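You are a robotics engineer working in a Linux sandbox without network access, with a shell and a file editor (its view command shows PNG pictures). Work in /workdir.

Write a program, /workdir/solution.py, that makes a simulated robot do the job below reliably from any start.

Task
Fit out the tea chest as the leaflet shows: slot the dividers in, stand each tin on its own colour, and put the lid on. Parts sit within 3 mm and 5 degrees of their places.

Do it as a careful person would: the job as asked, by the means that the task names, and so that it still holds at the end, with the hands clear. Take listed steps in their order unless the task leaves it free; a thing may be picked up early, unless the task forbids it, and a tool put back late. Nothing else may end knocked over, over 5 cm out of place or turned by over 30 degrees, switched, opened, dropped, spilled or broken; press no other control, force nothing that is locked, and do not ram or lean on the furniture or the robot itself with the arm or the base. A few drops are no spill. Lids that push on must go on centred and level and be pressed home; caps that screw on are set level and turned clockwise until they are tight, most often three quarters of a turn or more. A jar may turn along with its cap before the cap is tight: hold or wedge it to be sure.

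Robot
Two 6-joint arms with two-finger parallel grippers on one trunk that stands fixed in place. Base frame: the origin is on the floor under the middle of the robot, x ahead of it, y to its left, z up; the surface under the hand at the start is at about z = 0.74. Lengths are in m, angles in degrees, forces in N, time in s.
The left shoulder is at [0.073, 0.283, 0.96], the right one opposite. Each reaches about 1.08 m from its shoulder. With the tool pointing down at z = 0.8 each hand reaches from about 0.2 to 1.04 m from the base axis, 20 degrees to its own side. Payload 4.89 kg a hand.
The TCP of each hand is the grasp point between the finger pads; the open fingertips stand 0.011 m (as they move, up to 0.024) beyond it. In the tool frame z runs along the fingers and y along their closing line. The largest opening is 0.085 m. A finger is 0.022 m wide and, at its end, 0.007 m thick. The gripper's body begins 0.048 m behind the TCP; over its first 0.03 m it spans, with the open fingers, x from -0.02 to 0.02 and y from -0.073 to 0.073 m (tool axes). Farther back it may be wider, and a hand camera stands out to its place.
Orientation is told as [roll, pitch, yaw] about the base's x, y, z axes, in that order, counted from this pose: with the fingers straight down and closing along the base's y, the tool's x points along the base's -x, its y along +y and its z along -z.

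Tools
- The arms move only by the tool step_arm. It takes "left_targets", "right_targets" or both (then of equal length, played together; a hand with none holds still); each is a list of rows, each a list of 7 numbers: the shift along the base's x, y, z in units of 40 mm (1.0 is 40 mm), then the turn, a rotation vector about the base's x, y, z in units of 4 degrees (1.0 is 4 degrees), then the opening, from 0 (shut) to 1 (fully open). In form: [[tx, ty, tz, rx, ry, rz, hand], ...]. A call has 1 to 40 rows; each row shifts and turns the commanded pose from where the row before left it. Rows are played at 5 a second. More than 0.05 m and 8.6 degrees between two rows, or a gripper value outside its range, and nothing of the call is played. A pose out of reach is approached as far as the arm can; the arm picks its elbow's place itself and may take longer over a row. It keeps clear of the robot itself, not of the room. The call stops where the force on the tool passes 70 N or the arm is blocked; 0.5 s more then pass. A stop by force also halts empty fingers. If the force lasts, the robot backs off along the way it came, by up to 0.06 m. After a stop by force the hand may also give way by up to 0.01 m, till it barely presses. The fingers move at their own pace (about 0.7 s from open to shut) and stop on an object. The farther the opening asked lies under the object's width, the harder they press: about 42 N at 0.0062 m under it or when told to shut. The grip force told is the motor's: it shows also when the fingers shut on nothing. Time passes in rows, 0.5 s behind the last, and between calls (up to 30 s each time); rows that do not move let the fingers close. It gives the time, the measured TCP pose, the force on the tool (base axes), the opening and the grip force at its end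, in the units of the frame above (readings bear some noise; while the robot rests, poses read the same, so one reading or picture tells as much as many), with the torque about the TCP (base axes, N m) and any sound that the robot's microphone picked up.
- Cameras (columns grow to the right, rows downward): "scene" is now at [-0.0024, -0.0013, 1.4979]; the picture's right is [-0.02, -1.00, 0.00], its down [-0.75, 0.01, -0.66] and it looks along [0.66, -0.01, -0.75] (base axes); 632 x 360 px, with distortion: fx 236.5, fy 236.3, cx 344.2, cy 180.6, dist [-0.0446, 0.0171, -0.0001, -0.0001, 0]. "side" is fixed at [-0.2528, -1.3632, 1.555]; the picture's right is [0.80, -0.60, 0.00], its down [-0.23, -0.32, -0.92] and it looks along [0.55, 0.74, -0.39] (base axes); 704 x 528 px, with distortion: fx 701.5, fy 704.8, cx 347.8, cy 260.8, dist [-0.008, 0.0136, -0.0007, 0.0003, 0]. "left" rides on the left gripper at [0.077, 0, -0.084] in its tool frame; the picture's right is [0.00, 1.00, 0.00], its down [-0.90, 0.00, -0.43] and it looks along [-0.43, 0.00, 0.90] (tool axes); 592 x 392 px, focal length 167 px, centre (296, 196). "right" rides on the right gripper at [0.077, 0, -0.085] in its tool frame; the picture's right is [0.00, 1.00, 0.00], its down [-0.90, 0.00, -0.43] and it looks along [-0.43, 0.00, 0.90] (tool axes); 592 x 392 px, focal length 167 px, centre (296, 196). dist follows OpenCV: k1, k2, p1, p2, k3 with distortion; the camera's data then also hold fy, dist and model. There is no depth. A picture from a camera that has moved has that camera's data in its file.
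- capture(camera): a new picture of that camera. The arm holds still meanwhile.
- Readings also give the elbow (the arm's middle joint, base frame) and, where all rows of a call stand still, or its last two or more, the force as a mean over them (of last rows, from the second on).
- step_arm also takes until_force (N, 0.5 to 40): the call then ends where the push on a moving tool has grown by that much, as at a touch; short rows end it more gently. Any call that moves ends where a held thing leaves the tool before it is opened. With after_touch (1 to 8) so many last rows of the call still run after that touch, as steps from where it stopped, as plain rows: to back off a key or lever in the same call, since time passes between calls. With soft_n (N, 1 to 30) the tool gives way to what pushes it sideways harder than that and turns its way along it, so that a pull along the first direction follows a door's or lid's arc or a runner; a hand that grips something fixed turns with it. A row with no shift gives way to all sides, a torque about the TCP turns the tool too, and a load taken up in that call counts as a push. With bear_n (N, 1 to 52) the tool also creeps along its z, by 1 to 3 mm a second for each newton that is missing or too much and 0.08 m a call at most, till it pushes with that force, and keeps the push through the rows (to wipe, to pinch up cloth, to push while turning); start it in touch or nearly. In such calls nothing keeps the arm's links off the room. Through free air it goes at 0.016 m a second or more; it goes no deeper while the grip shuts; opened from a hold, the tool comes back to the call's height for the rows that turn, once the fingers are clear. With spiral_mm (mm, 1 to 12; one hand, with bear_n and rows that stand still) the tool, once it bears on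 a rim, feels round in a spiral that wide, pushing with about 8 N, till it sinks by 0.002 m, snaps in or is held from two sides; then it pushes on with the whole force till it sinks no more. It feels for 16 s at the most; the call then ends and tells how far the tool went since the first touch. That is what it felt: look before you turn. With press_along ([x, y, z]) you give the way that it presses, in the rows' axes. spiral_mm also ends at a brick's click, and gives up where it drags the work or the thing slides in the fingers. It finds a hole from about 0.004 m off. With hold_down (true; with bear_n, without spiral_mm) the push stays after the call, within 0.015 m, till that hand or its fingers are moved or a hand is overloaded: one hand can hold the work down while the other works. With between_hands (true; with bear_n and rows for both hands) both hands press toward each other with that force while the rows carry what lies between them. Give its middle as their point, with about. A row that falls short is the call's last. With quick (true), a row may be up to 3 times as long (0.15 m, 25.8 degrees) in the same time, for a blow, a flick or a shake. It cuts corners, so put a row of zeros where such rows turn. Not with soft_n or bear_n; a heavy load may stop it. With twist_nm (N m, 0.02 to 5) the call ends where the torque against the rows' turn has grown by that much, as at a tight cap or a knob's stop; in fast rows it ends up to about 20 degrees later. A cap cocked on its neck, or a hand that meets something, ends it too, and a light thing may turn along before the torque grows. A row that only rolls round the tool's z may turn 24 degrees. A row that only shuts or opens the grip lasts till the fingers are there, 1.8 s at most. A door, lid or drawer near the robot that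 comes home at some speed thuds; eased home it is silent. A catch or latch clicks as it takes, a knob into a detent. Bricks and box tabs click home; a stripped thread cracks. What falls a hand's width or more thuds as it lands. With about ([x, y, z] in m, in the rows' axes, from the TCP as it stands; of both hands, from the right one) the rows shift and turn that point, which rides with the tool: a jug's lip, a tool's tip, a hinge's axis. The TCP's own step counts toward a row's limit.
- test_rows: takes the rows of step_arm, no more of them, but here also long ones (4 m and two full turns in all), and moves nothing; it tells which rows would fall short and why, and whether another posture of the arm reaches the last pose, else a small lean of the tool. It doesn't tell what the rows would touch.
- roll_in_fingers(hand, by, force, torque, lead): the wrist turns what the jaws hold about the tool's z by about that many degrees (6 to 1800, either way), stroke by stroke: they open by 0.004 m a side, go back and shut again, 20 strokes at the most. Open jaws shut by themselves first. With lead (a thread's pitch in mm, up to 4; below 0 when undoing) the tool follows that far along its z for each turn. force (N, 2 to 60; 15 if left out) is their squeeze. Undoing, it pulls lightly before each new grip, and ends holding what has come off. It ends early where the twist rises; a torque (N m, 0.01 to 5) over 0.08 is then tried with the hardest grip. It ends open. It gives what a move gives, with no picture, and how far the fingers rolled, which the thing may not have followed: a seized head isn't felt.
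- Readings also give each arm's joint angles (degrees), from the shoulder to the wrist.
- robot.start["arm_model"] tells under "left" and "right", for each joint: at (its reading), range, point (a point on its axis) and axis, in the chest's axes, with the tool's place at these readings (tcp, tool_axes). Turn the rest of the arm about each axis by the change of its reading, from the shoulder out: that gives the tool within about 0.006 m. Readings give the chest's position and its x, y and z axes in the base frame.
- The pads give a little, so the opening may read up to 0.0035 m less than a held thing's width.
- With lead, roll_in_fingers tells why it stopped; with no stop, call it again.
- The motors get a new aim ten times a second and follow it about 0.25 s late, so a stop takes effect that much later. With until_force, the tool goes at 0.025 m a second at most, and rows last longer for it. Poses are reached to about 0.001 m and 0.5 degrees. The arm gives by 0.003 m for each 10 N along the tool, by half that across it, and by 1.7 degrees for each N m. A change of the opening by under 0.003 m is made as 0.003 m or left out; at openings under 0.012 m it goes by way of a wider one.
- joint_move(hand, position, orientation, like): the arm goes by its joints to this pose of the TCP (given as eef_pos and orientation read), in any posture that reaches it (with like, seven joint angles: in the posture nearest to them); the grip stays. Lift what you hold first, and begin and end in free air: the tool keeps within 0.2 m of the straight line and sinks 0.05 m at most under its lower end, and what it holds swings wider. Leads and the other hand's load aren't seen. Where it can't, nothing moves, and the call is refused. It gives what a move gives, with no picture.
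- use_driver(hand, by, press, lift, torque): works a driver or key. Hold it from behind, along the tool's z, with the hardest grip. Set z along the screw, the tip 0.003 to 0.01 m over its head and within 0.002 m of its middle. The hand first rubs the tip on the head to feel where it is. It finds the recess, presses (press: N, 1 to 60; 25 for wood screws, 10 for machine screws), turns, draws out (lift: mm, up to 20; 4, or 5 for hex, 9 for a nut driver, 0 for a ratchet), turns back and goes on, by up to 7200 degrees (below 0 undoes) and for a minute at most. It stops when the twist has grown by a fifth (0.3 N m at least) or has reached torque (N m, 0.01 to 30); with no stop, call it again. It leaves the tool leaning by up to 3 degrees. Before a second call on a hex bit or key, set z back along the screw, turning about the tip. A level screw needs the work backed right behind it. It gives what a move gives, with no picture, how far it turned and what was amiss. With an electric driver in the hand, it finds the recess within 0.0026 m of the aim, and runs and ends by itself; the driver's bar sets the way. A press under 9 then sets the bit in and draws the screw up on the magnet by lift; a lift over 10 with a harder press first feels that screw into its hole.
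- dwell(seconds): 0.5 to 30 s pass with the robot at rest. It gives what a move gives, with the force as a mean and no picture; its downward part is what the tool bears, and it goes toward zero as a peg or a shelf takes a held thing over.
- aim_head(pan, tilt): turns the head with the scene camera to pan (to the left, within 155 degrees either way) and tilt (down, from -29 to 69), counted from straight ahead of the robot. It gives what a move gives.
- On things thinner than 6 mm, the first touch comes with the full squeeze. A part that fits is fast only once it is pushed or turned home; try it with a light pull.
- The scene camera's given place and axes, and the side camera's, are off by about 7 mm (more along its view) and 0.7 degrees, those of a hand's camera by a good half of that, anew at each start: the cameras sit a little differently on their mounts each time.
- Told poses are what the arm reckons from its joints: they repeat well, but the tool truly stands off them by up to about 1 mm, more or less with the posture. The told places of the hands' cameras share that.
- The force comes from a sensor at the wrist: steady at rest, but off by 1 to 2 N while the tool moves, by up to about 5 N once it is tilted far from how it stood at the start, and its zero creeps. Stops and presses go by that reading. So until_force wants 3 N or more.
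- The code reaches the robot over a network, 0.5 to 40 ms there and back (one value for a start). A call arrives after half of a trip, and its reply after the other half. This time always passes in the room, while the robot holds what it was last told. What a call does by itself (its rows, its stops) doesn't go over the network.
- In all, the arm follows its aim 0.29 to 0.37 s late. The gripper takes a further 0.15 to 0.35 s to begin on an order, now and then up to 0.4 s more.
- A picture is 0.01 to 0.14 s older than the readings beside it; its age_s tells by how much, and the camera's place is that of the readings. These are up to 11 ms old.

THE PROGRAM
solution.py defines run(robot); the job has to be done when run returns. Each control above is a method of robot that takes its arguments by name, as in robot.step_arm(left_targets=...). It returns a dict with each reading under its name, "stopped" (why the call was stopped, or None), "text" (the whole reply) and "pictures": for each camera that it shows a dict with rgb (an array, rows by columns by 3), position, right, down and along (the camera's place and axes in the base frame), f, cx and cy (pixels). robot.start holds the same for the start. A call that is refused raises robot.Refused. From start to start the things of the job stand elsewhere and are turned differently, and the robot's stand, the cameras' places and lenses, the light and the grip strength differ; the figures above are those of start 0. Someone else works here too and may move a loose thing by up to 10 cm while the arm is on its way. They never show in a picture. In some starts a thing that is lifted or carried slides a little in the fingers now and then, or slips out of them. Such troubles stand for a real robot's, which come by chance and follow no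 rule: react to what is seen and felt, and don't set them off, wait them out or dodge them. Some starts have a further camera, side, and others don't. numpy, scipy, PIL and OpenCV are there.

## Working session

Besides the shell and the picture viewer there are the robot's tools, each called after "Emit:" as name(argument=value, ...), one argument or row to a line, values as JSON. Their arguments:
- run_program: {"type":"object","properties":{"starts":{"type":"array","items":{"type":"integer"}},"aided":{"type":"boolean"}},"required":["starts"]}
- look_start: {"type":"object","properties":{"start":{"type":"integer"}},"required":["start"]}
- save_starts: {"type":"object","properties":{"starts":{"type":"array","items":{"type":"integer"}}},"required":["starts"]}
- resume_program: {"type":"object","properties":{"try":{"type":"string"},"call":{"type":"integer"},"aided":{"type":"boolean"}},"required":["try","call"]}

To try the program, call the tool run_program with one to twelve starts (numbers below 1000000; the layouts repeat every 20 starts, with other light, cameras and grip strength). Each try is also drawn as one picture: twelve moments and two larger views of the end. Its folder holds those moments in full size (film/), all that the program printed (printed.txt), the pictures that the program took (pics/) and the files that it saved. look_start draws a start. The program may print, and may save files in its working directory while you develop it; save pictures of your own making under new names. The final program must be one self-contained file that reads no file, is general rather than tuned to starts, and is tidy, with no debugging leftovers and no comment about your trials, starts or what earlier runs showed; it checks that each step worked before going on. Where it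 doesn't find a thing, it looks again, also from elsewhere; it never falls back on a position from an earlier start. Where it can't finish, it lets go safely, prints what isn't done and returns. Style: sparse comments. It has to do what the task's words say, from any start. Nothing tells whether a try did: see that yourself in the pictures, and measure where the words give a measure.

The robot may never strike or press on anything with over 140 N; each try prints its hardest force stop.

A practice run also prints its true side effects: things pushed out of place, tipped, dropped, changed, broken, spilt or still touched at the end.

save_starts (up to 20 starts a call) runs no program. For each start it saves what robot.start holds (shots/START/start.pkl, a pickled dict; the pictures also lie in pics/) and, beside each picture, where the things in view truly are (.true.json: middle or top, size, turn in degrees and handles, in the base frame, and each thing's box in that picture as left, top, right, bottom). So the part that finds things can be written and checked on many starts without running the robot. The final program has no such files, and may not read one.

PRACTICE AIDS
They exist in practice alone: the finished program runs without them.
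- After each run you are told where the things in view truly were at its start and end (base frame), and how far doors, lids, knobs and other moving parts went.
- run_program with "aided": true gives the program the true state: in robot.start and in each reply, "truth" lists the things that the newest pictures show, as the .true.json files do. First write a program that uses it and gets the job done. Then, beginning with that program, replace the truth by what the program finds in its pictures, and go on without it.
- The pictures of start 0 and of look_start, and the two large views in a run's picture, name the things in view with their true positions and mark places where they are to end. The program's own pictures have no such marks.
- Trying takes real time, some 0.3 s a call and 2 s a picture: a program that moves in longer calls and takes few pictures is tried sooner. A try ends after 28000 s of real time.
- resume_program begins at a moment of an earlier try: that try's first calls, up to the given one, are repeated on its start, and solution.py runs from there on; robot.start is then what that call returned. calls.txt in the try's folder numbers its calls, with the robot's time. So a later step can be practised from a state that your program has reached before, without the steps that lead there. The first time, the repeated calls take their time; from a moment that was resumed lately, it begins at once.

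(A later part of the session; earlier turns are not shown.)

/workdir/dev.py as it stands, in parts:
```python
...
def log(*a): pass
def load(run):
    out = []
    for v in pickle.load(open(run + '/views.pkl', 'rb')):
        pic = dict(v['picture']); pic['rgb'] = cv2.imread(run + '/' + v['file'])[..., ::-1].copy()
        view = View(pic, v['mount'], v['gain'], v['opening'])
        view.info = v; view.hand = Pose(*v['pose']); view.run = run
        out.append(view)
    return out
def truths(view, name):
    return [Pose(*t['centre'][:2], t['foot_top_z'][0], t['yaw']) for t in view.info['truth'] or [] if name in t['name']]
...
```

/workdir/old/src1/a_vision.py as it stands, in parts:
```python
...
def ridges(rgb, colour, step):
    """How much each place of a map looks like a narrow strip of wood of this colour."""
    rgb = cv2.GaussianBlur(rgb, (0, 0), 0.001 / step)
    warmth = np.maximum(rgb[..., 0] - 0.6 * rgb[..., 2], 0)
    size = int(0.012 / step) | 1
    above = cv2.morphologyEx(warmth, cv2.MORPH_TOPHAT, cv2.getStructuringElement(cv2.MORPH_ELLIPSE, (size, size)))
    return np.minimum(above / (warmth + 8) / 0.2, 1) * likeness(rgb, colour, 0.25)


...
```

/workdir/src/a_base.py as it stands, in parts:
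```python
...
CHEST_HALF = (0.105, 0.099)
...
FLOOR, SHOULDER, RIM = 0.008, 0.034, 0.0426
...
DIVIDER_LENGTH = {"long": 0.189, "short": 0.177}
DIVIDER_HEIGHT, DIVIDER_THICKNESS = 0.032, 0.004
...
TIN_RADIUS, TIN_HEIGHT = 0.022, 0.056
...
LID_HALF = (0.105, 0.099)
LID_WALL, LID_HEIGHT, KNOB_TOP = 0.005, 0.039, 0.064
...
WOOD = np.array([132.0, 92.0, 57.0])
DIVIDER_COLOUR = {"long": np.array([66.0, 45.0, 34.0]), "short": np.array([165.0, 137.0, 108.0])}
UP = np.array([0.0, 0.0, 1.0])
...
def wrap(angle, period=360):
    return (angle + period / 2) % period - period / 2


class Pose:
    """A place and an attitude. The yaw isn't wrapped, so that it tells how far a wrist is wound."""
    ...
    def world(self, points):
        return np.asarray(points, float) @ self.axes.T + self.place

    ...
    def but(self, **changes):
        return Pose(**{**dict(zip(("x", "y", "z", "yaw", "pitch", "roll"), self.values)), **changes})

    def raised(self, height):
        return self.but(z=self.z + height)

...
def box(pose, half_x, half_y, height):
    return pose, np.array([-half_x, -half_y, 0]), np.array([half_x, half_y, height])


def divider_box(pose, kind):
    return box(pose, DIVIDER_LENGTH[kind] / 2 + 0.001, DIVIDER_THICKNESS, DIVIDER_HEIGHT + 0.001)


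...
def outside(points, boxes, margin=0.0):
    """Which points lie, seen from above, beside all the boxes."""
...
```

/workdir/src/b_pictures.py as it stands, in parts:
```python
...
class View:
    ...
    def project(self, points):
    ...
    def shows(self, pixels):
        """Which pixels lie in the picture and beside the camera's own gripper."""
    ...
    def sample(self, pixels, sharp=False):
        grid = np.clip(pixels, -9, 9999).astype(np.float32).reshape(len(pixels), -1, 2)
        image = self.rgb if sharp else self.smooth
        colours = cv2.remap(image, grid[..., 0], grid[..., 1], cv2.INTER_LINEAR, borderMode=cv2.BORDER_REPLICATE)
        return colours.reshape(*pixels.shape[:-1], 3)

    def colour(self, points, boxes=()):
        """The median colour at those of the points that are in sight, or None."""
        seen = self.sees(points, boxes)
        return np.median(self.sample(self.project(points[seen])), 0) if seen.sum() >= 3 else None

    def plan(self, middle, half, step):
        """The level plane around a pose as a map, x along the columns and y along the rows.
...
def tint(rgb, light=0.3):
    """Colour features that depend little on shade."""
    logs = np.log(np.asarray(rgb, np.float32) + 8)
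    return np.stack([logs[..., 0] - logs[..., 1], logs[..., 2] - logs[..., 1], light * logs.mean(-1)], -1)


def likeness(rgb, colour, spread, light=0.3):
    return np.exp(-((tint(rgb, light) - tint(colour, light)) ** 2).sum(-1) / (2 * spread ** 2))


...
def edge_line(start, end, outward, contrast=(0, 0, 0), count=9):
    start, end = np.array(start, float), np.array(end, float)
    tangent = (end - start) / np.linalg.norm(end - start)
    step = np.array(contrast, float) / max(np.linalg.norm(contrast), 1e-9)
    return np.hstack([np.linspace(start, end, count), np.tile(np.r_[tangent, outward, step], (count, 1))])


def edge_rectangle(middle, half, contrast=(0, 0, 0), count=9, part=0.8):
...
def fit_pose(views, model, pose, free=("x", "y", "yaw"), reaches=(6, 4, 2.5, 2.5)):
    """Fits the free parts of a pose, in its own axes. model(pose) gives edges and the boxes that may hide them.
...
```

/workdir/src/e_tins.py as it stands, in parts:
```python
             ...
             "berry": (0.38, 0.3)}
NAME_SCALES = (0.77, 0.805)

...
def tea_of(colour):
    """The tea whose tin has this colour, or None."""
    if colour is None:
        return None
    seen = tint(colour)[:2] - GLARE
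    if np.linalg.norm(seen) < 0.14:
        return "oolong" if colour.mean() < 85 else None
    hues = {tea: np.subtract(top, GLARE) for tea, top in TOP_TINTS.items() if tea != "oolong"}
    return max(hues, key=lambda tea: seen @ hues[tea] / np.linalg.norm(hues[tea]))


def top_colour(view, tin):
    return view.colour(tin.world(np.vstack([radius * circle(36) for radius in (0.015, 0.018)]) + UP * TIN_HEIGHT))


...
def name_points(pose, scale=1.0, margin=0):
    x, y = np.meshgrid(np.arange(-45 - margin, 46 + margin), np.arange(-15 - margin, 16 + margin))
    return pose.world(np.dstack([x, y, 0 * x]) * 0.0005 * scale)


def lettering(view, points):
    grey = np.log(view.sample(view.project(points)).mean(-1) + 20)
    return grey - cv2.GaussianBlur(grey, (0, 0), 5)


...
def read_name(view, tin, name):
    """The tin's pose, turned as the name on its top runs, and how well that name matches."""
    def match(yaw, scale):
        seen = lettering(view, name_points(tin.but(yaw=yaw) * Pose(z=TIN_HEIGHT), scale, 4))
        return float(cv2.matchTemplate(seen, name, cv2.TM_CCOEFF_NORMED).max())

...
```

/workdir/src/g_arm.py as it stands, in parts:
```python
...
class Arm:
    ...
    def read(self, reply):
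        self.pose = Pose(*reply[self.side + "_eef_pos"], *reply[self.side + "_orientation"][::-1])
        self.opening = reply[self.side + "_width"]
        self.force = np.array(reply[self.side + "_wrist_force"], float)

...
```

```bash
cd /workdir && python3 - <<'E'
import re
s=open('src/e_tins.py').read()
a=s.index('GLARE = '); b=s.index('NAME_SCALES')
s=s[:a]+'''GREY = np.array([1.14, 1.0, 0.86])
HUES = {"camomile": 49, "ginger": 26, "rooibos": 5, "assam": 218, "sencha": 181, "mint": 118, "rose": 343, "berry": 271}
'''+s[b:]
a=s.index('    seen = tint(colour)[:2]'); b=s.index('def top_colour')
s=s[:a]+'''    hue, saturation, value = cv2.cvtColor(np.float32([[colour / GREY]]), cv2.COLOR_RGB2HSV)[0, 0]
    if saturation < 0.2 and value < 90:
        return "oolong"
    return min(HUES, key=lambda tea: abs(wrap(hue - HUES[tea]))) if saturation > 0.12 else None


'''+s[b:]
a=s.index('    def match(yaw, scale)')
s=s[:a]+'''    def match(yaw, scale, detail=lambda image: image):
        seen = lettering(view, name_points(tin.but(yaw=yaw) * Pose(z=TIN_HEIGHT), scale, 4))
        return float(cv2.matchTemplate(detail(seen), detail(name), cv2.TM_CCOEFF_NORMED).max())

    rough = max(range(-90, 90, 6), key=lambda yaw: match(yaw, NAME_SCALES[1]))
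    trials = [(rough + flip + change, scale) for flip in (0, 180) for change in range(-6, 7) for scale in NAME_SCALES]
    yaw, scale = max(trials, key=lambda trial: match(*trial) + match(*trial, lambda image: np.diff(image, axis=1)))
    return tin.but(yaw=wrap(yaw)), match(yaw, scale)


'''
open('src/e_tins.py','w').write(s)
E
cat > src/d_wood.py <<'E'
# ---------------------------------------------------------------- dividers, lid and wall

def ridges(rgb, colour, step):
    """How much each place of a map looks like a narrow strip of wood of this colour."""
    rgb = cv2.GaussianBlur(rgb, (0, 0), 0.001 / step)
    warmth = np.maximum(rgb[..., 0] - 0.8 * rgb[..., 2], 0)
    size = int(0.012 / step) | 1
    above = cv2.morphologyEx(warmth, cv2.MORPH_TOPHAT, cv2.getStructuringElement(cv2.MORPH_ELLIPSE, (size, size)))
    return np.minimum(above / (warmth + 16) / 0.25, 1) * likeness(rgb, colour, 0.25)


def sweep(feature, points, lines, yaws, step, allowed):
    """The best pose on a map for a figure of weighted lines (start, end, weight), and its score."""
    radius = int(0.16 / step)
    dots = np.vstack([np.c_[np.linspace(start, end, 150), np.full(150, weight / 150)] for start, end, weight in lines])
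    best, best_score = None, -np.inf
    for yaw in yaws:
        kernel = np.zeros((2 * radius + 1,) * 2, np.float32)
        columns, rows = np.round(dots[:, :2] @ Pose(yaw=yaw).axes[:2, :2].T / step).astype(int).T + radius
        np.add.at(kernel, (rows, columns), dots[:, 2])
        score = cv2.filter2D(feature.astype(np.float32), -1, kernel, borderType=cv2.BORDER_CONSTANT) * allowed
        at = np.unravel_index(score.argmax(), score.shape)
        if score[at] > best_score:
            best, best_score = Pose(*points[at], yaw), float(score[at])
    return best, best_score


def search_divider(view, kind, near, half, avoid=(), yaws=np.arange(-90, 90, 1.5), step=0.0015):
    points, rgb, valid = view.plan(near.raised(DIVIDER_HEIGHT), half + 0.1, step)
    clear = outside(points, avoid)
    end = DIVIDER_LENGTH[kind] / 2
    lines = [((-end, 0), (end, 0), 1)]
    lines += [((side * (end + 0.002), 0), (side * (end + 0.009), 0), -0.15) for side in (-1, 1)]
    allowed = clear & (np.abs(points - near.place)[..., :2] < half).all(-1)
    pose, score = sweep(ridges(rgb, DIVIDER_COLOUR[kind], step) * valid * clear, points, lines, yaws, step, allowed)
    return pose.raised(-DIVIDER_HEIGHT), score


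def divider_model(kind, held=False):
    """The flanks of a divider's top edge."""
    end, side, top = DIVIDER_LENGTH[kind] / 2 - 0.008, DIVIDER_THICKNESS / 2, DIVIDER_HEIGHT
    fall = (0, 0, 0) if held else (-1, -0.4, 0.2) if kind == "long" else (-1, -1, -1)
    edges = np.vstack([edge_line((-end, sign * side, top), (end, sign * side, top), (0, sign, 0), fall, 50)
                       for sign in (-1, 1)])
    return lambda pose: (edges[np.abs(np.abs(edges[:, 0]) - 0.031) > 0.006], ())


def find_end(view, kind, pose, reach=0.02, step=0.00025):
    """The divider's pose, shifted along itself to where its near end shows, and how clearly it does."""
    along = np.arange(-reach - 0.01, reach + 0.01, step) - DIVIDER_LENGTH[kind] / 2
    x, y = np.meshgrid(along, [-0.004, -0.0008, 0, 0.0008, 0.004])
    pixels = view.project(pose.world(np.dstack([x, y, 0 * x + DIVIDER_HEIGHT])))
    colours = np.log(view.sample(pixels) + 20)
    strip = colours[1:4].mean(0)
    relief = np.minimum(*(np.linalg.norm(strip - colours[k], axis=1) for k in (0, 4)))
    wide, fine = int(0.01 / step), int(0.0015 / step)
    best, best_score = 0, -1.0
    for k in np.flatnonzero(view.shows(pixels[2, wide - 2 * fine:-wide - 2 * fine])) + wide:
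        jump = np.linalg.norm(strip[k:k + fine].mean(0) - strip[k - fine:k].mean(0))
        score = min(jump, relief[k + fine:k + wide].mean() - relief[k - wide:k - fine].mean()) + 0.3 * jump
        if score > best_score:
            best, best_score = along[k] - step / 2 + DIVIDER_LENGTH[kind] / 2, float(score)
    return pose * Pose(best), best_score


def search_lid(view, near, half, avoid=(), step=0.002):
    points, rgb, valid = view.plan(near.raised(LID_HEIGHT), half + 0.13, step)
    clear = outside(points, avoid)
    x, y = np.subtract(LID_HALF, LID_WALL / 2)
    corners = [(x, y), (-x, y), (-x, -y), (x, -y)]
    lines = [(corners[k - 1], corners[k], 0.25) for k in range(4)]
    pose, score = sweep(ridges(rgb, WOOD, step) * valid * clear, points, lines, np.arange(-180, 0, 1.5), step, clear)
    return pose.raised(-LID_HEIGHT), score


def lid_model(pose):
    inner = edge_rectangle(UP * LID_HEIGHT, np.subtract(LID_HALF, LID_WALL), (1, 0.3, -0.3), 30, 0.92)
    outer = edge_rectangle(UP * LID_HEIGHT, LID_HALF, (-1, -0.3, 0.1), 30, 0.92)
    return np.vstack([inner, outer]), [box(pose, 0.013, 0.013, KNOB_TOP)]


def search_wall(view, table, step=0.003):
    """Where on the left the green table ends at the wall, and how clearly it does."""
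    points, rgb, valid = view.plan(Pose(0.65, 0.65, table), 0.24, step)
    redness = cv2.GaussianBlur(tint(rgb)[..., 0], (0, 0), 1)
    rise = (np.clip(redness[6:] - redness[:-6], -0.1, 0.25) * valid[3:-3]).mean(1)
    row = np.convolve(rise, np.ones(5), "same").argmax()
    return points[row + 3, 0, 1], float(rise[row])


E
cat > t_div.py <<'E'
from dev import *
tiles=[]
for s in (2,3,4,6,7,8,9):
    V=load(f'runs/008_start{s}')
    ch=truths(V[0],'chest')[0]
    for v in V:
        tg=v.info['tag']
        if tg[0]=='tin survey': print(s,'wall',np.array(search_wall(v,.74)))
        if tg[0]=='rack survey':
            lid,sc=search_lid(v,Pose(0.63,ch.y-.3,.744),0.2,[box(ch,*CHEST_HALF,RIM)]); q,sup=fit_pose([v],lid_model,lid)
            print(s,'lid',~truths(v,'lid')[0]*q,round(sc,2),round(sup,2))
            for kind in('long','short'):
                av=[box(ch,*CHEST_HALF,RIM),box(q,*LID_HALF,RIM)]
                for k in range(3):
                    d,sc=search_divider(v,kind,Pose(0.63,ch.y-.25,.744),0.2,av); av.append(divider_box(d,kind))
                    f,sup=fit_pose([v],divider_model(kind),d,('y','yaw'),(3,2))
                    t=min(truths(v,kind),key=d.apart); print('   ',kind,~t*d,round(sc,2),round(sup,2))
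            if len(tiles)<14:
                pts,rgb,val=v.plan(Pose(0.63,ch.y-.2,.776),.15,.0015)
                tiles.append(np.vstack([np.clip(rgb*1.5,0,255)[...,::-1],np.dstack([ridges(rgb,DIVIDER_COLOUR['long'],.0015)*255]*3)]).astype(np.uint8))
        if tg[0]=='divider pre':
            t=max(truths(v,tg[1]),key=lambda p:p.y); t=t.but(yaw=wrap(t.yaw,180))
            f,sup=fit_pose([v],divider_model(tg[1]),t*Pose(.008,.002,0,1),('y','yaw'))
            e,sc=find_end(v,tg[1],f)
            print(s,'pre',tg[1],~t*e,round(sup,2),round(sc,2))
        if tg[0]=='lid pre':
            t=truths(v,'lid')[0]
            q,sup=fit_pose([v],lid_model,t*Pose(.002,-.002,0,1)); print(s,'lid pre',~t*q,round(sup,2),~t*fit_pose([v],lid_model,q,('x','y','z','yaw','pitch','roll'))[0])
cv2.imwrite('v/a.png',np.vstack([np.hstack(tiles[:7]),np.hstack(tiles[7:])]))
E
python3 t_div.py
```

```text
2 wall [0.584  0.1303]
2 wall [0.584  0.1339]
2 wall [0.581  0.1488]
2 lid <0.2 -0.4 0.0 | -0.3 0.0 0.0> 0.89 0.91
    long <-2.0 -0.6 0.0 | 1.0 0.0 0.0> 0.85 1.0
    long <-11.5 -0.8 0.0 | 1.0 0.0 0.0> 0.8 0.91
    long <-100.1 -166.9 0.0 | 89.5 0.0 0.0> 0.71 0.72
    short <1.6 -0.9 0.0 | -0.5 0.0 0.0> 0.97 1.0
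    short <0.5 0.0 0.0 | -0.5 0.0 0.0> 0.9 1.0
    short <-6.9 55.7 0.0 | -0.5 0.0 0.0> 0.47 0.93
2 lid <0.3 -0.8 0.0 | -0.2 0.0 0.0> 0.84 0.83
    long <1.0 -0.4 0.0 | -0.5 0.0 0.0> 0.9 1.0
    long <-2.5 -0.2 0.0 | -0.5 0.0 0.0> 0.88 0.97
    long <4.7 -31.7 0.0 | -0.5 0.0 0.0> 0.77 1.0
    short <0.1 -1.0 0.0 | -0.5 0.0 0.0> 0.97 1.0
    short <0.5 0.0 0.0 | -0.5 0.0 0.0> 0.91 0.98
    short <-100.0 -154.4 0.0 | 89.5 0.0 0.0> 0.45 0.44
2 pre long <-5.2 5.4 0.0 | 2.7 0.0 0.0> 0.21 0.26
2 pre short <8.1 0.2 0.0 | -2.3 0.0 0.0> 1.0 -1.0
2 lid pre <2.0 -2.0 0.0 | 1.0 0.0 0.0> 0.0 <2.0 -2.0 0.0 | 1.0 0.0 0.0>
3 wall [0.581  0.1275]
3 wall [0.581  0.1333]
3 wall [0.581  0.1403]
3 lid <0.8 0.0 0.0 | 0.1 0.0 0.0> 0.86 0.92
    long <1.7 -1.9 0.0 | 0.5 0.0 0.0> 0.87 1.0
    long <-1.4 -1.6 0.0 | 0.5 0.0 0.0> 0.8 0.89
    long <1.6 -53.1 0.0 | 0.5 0.0 0.0> 0.74 1.0
    short <0.6 -1.0 0.0 | 0.5 0.0 0.0> 0.95 1.0
    short <0.5 0.0 0.0 | 0.5 0.0 0.0> 0.93 1.0
    short <102.4 -149.1 0.0 | 92.0 0.0 0.0> 0.77 0.98
3 lid <0.7 0.3 0.0 | 0.1 0.0 0.0> 0.76 0.79
    long <3.2 -1.7 0.0 | 0.5 0.0 0.0> 0.87 0.99
    long <0.1 -1.5 0.0 | 0.5 0.0 0.0> 0.86 1.0
    long <2.2 -59.0 0.0 | 0.5 0.0 0.0> 0.75 1.0
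    short <0.6 -1.0 0.0 | 0.5 0.0 0.0> 0.96 1.0
    short <0.5 0.0 0.0 | 0.5 0.0 0.0> 0.93 1.0
    short <102.9 -155.1 0.0 | 92.0 0.0 0.0> 0.8 0.57
3 pre long <17.4 1.7 0.0 | 0.3 0.0 0.0> 0.26 0.04
3 pre short <-0.3 -0.2 0.0 | -0.0 0.0 0.0> 1.0 1.14
3 lid pre <0.5 -0.7 0.0 | 0.1 0.0 0.0> 0.87 <1.1 -0.5 0.7 | 0.0 0.9 0.3>
4 wall [0.584  0.1309]
4 wall [0.584  0.1322]
4 wall [0.584  0.1396]
4 lid <-0.4 0.4 0.0 | -0.0 0.0 0.0> 0.62 0.92
    long <5.7 -52.8 0.0 | -0.5 0.0 0.0> 0.68 0.99
    long <20.0 -1.3 0.0 | -0.5 0.0 0.0> 0.68 0.84
    long <11.5 -0.6 0.0 | -0.5 0.0 0.0> 0.67 0.91
    short <12.0 -0.7 0.0 | 1.0 0.0 0.0> 0.86 0.98
    short <12.2 0.3 0.0 | -0.5 0.0 0.0> 0.8 0.99
    short <100.7 -145.4 0.0 | -90.5 0.0 0.0> 0.66 0.77
4 lid <-0.1 0.3 0.0 | -0.0 0.0 0.0> 0.57 0.9
    long <99.9 -169.1 0.0 | -90.5 0.0 0.0> 0.62 0.5
    long <11.5 -0.6 0.0 | 1.0 0.0 0.0> 0.59 0.84
    long <51.8 -1.2 0.0 | -0.5 0.0 0.0> 0.57 0.65
    short <22.6 -0.7 0.0 | -0.5 0.0 0.0> 0.7 0.89
    short <15.1 -0.1 0.0 | -0.5 0.0 0.0> 0.66 0.94
    short <100.5 -146.9 0.0 | -90.5 0.0 0.0> 0.56 0.65
4 pre long <13.4 0.8 0.0 | 2.3 0.0 0.0> 0.19 0.03
4 pre short <-1.1 0.1 0.0 | 0.1 0.0 0.0> 1.0 1.51
4 lid pre <-0.8 -0.6 0.0 | 0.1 0.0 0.0> 0.87 <-0.6 -0.5 0.3 | 0.1 0.4 0.2>
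6 wall [0.584  0.1246]
6 wall [0.584  0.1286]
6 wall [0.584  0.1376]
6 lid <1.7 -0.3 0.0 | -0.4 0.0 0.0> 0.86 0.75
    long <-0.6 -3.0 0.0 | -0.5 0.0 0.0> 0.84 0.98
    long <-1.1 -2.5 0.0 | -0.5 0.0 0.0> 0.82 0.81
    long <5.1 -54.2 0.0 | -0.5 0.0 0.0> 0.76 0.55
    short <0.9 -2.0 0.0 | -0.5 0.0 0.0> 0.95 0.91
    short <1.5 -1.1 0.0 | -0.5 0.0 0.0> 0.88 0.84
    short <101.7 -96.1 0.0 | -90.5 0.0 0.0> 0.85 0.69
6 lid <1.4 -0.6 0.0 | -0.3 0.0 0.0> 0.77 0.59
    long <-1.1 -2.5 0.0 | -0.5 0.0 0.0> 0.89 0.98
    long <-0.6 -1.5 0.0 | -0.5 0.0 0.0> 0.89 0.93
    long <6.4 -60.3 0.0 | -0.5 0.0 0.0> 0.74 0.95
    short <1.0 -0.5 0.0 | -0.5 0.0 0.0> 0.98 0.77
    short <-0.0 -1.0 0.0 | -0.5 0.0 0.0> 0.94 1.0
    short <-101.3 -149.1 0.0 | -90.5 0.0 0.0> 0.64 0.42
6 pre long <14.1 2.1 0.0 | 1.0 0.0 0.0> 0.0 0.02
6 pre short <-0.1 -1.5 0.0 | -0.3 0.0 0.0> 1.0 1.21
6 lid pre <1.0 -0.5 0.0 | -0.4 0.0 0.0> 0.92 <1.3 -0.4 0.8 | -0.4 -0.1 0.2>
7 wall [0.683  0.1136]
7 wall [0.683  0.1168]
7 wall [0.683  0.1239]
7 lid <0.6 -0.7 0.0 | 0.2 0.0 0.0> 0.78 0.82
    long <-1.5 -0.6 0.0 | 0.5 0.0 0.0> 0.9 0.55
    long <-4.1 -53.2 0.0 | 0.5 0.0 0.0> 0.74 0.5
    long <-41.4 -2.9 0.0 | 2.0 0.0 0.0> 0.74 0.42
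    short <-1.5 -1.1 0.0 | 0.5 0.0 0.0> 0.95 0.5
    short <-0.5 -0.0 0.0 | 0.5 0.0 0.0> 0.77 0.5
    short <103.6 -59.4 0.0 | 90.5 0.0 0.0> 0.44 0.4
7 lid <0.6 -0.7 0.0 | 0.3 0.0 0.0> 0.73 0.73
    long <-5.5 -0.2 0.0 | 0.5 0.0 0.0> 0.91 0.78
    long <-4.5 0.8 0.0 | 0.5 0.0 0.0> 0.87 0.97
    long <-6.6 -24.7 0.0 | 0.5 0.0 0.0> 0.74 0.49
    short <-3.0 -1.1 0.0 | -1.0 0.0 0.0> 0.94 0.5
    short <-1.9 -1.6 0.0 | 0.5 0.0 0.0> 0.77 0.5
    short <1.4 3.6 0.0 | -1.0 0.0 0.0> 0.5 0.5
7 pre long <-6.6 1.7 0.0 | 1.0 0.0 0.0> 0.0 0.02
7 pre short <8.0 2.0 0.0 | 1.0 0.0 0.0> 0.0 -1.0
7 lid pre <2.0 -2.0 0.0 | 1.0 0.0 0.0> 0.0 <2.0 -2.0 0.0 | 1.0 0.0 0.0>
8 wall [0.632  0.1284]
8 wall [0.632  0.1342]
8 wall [0.632  0.1399]
8 lid <2.0 1.5 0.0 | 0.7 0.0 0.0> 0.65 0.97
    long <3.5 -3.0 0.0 | 1.5 0.0 0.0> 0.81 1.0
    long <3.5 -4.0 0.0 | 1.5 0.0 0.0> 0.77 0.94
    long <6.5 -55.5 0.0 | 0.0 0.0 0.0> 0.68 0.99
    short <0.5 -0.5 0.0 | 1.5 0.0 0.0> 0.96 1.0
    short <2.0 -1.0 0.0 | 0.0 0.0 0.0> 0.95 1.0
    short <102.5 -122.5 0.0 | -90.0 0.0 0.0> 0.67 0.8
8 lid <2.1 2.1 0.0 | 0.7 0.0 0.0> 0.62 0.95
    long <30.5 -1.5 0.0 | 1.5 0.0 0.0> 0.77 0.77
    long <29.0 -2.5 0.0 | 1.5 0.0 0.0> 0.75 0.83
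    long <24.5 -33.0 0.0 | 1.5 0.0 0.0> 0.67 0.78
    short <18.5 -2.0 0.0 | 1.5 0.0 0.0> 0.86 0.94
    short <12.5 -2.5 0.0 | 1.5 0.0 0.0> 0.82 0.93
    short <104.0 -152.5 0.0 | -88.5 0.0 0.0> 0.61 0.53
8 pre long <24.9 2.3 0.0 | 1.0 0.0 0.0> 0.0 0.02
8 pre short <8.0 2.0 0.0 | 1.0 0.0 0.0> 0.0 -1.0
8 lid pre <2.0 -2.0 0.0 | 1.0 0.0 0.0> 0.0 <2.0 -2.0 0.0 | 1.0 0.0 0.0>
9 wall [0.581  0.1285]
9 wall [0.584  0.1303]
9 wall [0.581  0.1421]
9 lid <0.8 1.3 0.0 | -0.1 0.0 0.0> 0.91 0.92
    long <0.5 -2.0 0.0 | 0.0 0.0 0.0> 0.91 1.0
    long <-1.0 -3.0 0.0 | 0.0 0.0 0.0> 0.91 0.99
    long <2.0 -26.0 0.0 | 0.0 0.0 0.0> 0.75 1.0
    short <1.5 -1.0 0.0 | 0.0 0.0 0.0> 0.98 1.0
    short <1.5 0.0 0.0 | 0.0 0.0 0.0> 0.89 1.0
    short <102.0 -106.5 0.0 | 88.5 0.0 0.0> 0.84 0.68
9 lid <0.9 1.5 0.0 | -0.1 0.0 0.0> 0.85 0.82
    long <0.5 -2.0 0.0 | 0.0 0.0 0.0> 0.93 1.0
    long <0.5 -1.5 0.0 | 0.0 0.0 0.0> 0.92 1.0
    long <-5.5 -26.0 0.0 | 0.0 0.0 0.0> 0.76 0.98
    short <1.5 -1.0 0.0 | 0.0 0.0 0.0> 0.98 1.0
    short <1.5 -1.5 0.0 | 0.0 0.0 0.0> 0.94 1.0
    short <103.5 -180.0 0.0 | -90.0 0.0 0.0> 0.68 0.42
9 pre long <20.4 1.6 0.0 | 0.9 0.0 0.0> 0.0 0.04
9 pre short <8.0 2.0 0.0 | 1.0 0.0 0.0> 0.0 -1.0
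9 lid pre <2.0 -2.0 0.0 | 1.0 0.0 0.0> 0.0 <2.0 -2.0 0.0 | 1.0 0.0 0.0>
```

View /workdir/v/a.png

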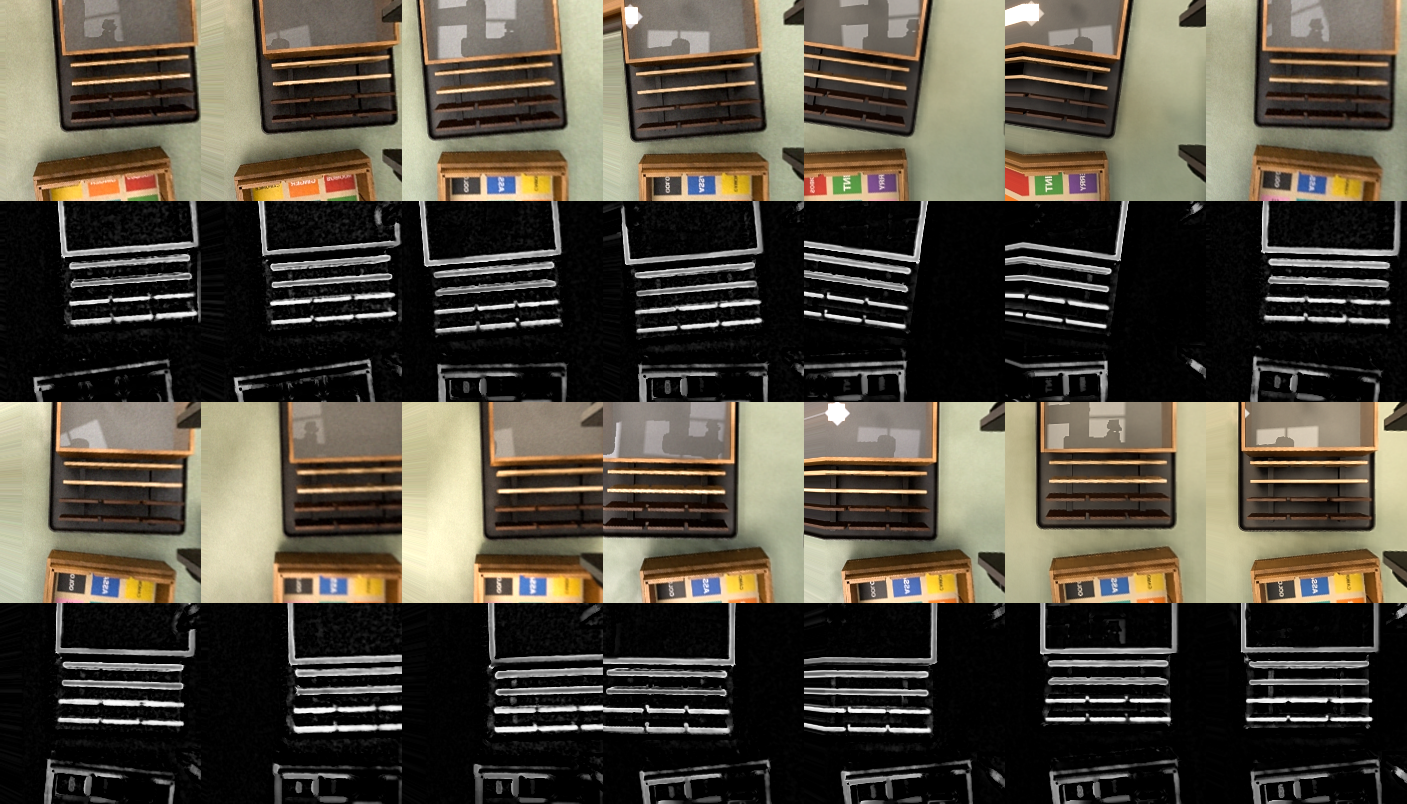

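```bash
cd /workdir && tail -7 runs/008_start2/log.txt | cut -c1-500; tail -7 runs/008_start3/log.txt | cut -c1-500;  tail -7 runs/008_start7/log.txt | cut -c1-500
```

```text
[40 69s] calib view <640.0 0.5 746.6 | 172.5 0.0 0.0> 0.972 0.9649
[40 69s] mount [ 0.0015 -0.0021  0.0068 -0.1171 -0.1771 -0.4547] <643.4 2.8 740.3 | 172.2 0.0 0.0> 0.9506 [0.9913 1.0084 1.0817]
   41 r 13r [0.6766, -0.2779, 0.9554] [0.1, -0.2, 0.0] w 0.0851 0.1 F [-0.3, 0.4, 0.0] [-0.04, -0.05, 0.02]
   43 r 5r [0.6767, -0.2175, 0.8958] [0.1, 0.0, 0.0] w 0.0851 0.0 F [-0.1, -0.2, 0.5] [0.04, -0.02, 0.0]
   45 r 20r [0.6791, 0.2555, 0.8522] [0.1, -0.3, -21.5] w 0.0157 0.1 F [0.0, 0.1, 0.2] [0.0, -0.02, 0.02]
   47 r 22r [0.678, 0.2545, 0.8684] [0.5, -0.1, -21.6] w 0.0157 0.1 F [0.2, 0.3, -0.3] [-0.03, 0.01, -0.01]
   49 r 10r [0.6773, 0.2533, 0.8818] [0.7, -0.2, -21.6] w 0.0497 0.0 F [0.1, -0.2, -0.2] [0.05, 0.01, 0.0]
[40 70s] calib view <635.7 -12.1 743.2 | -91.4 0.0 0.0> 0.9732 0.9909
[40 70s] mount [ 0.0012 -0.0034  0.0002 -0.1828 -0.2628  0.267 ] <633.0 -10.2 740.4 | -91.1 0.0 0.0> 0.9544 [1.0674 1.0719 1.1195]
   41 r 13r [0.6773, -0.29, 0.9559] [-0.1, 0.1, 0.2] w 0.0853 0.1 F [-0.1, -0.2, -0.2] [0.03, -0.01, 0.0]
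   43 r 5r [0.6767, -0.23, 0.896] [-0.1, 0.1, 0.2] w 0.0853 0.1 F [1.0, -0.5, 1.3] [0.07, 0.14, 0.02]
   45 r 20r [0.6579, 0.249, 0.8505] [0.0, 0.1, 66.0] w 0.0155 0.1 F [-0.1, 0.5, 1.0] [-0.07, -0.01, 0.01]
   47 r 21r [0.6226, -0.2371, 0.8504] [-0.1, -0.1, -6.2] w 0.0155 0.0 F [-0.8, -0.4, 0.2] [0.06, -0.1, 0.01]
   49 r 10r [0.6073, -0.3838, 0.8743] [0.1, 0.1, -6.1] w 0.0495 0.1 F [0.3, 0.8, 0.3] [-0.13, 0.05, 0.02]
[40 71s] calib view <679.5 90.8 743.7 | -89.6 0.0 0.0> 0.9651 0.9048
[40 71s] mount [-0.0005 -0.      0.0065  0.1766 -0.2789  0.133 ] <684.7 91.1 739.6 | -89.3 0.0 0.0> 0.9146 [1.137  1.0832 1.0287]
   41 r 13r [0.6771, -0.1886, 0.9557] [0.0, -0.1, 0.0] w 0.0851 0.2 F [-0.4, 0.2, 0.3] [-0.07, -0.05, -0.01]
   43 r 5r [0.6773, -0.1283, 0.8962] [-0.1, -0.1, 0.0] w 0.0851 0.0 F [0.2, -0.1, 0.3] [0.02, -0.01, 0.01]
   45 r 20r [0.7124, 0.2209, 0.8622] [0.0, -0.1, 50.3] w 0.0159 0.0 F [-0.3, 0.9, 1.1] [-0.13, -0.05, -0.01]
   47 r 21r [0.7108, 0.2198, 0.8793] [-0.1, -0.5, 50.3] w 0.0159 0.1 F [-0.1, 0.6, 0.6] [-0.07, -0.04, 0.0]
   49 r 10r [0.7107, 0.2185, 0.8901] [-0.1, -0.7, 50.3] w 0.05 0.1 F [0.0, 0.0, 0.2] [0.0, -0.01, -0.01]
```

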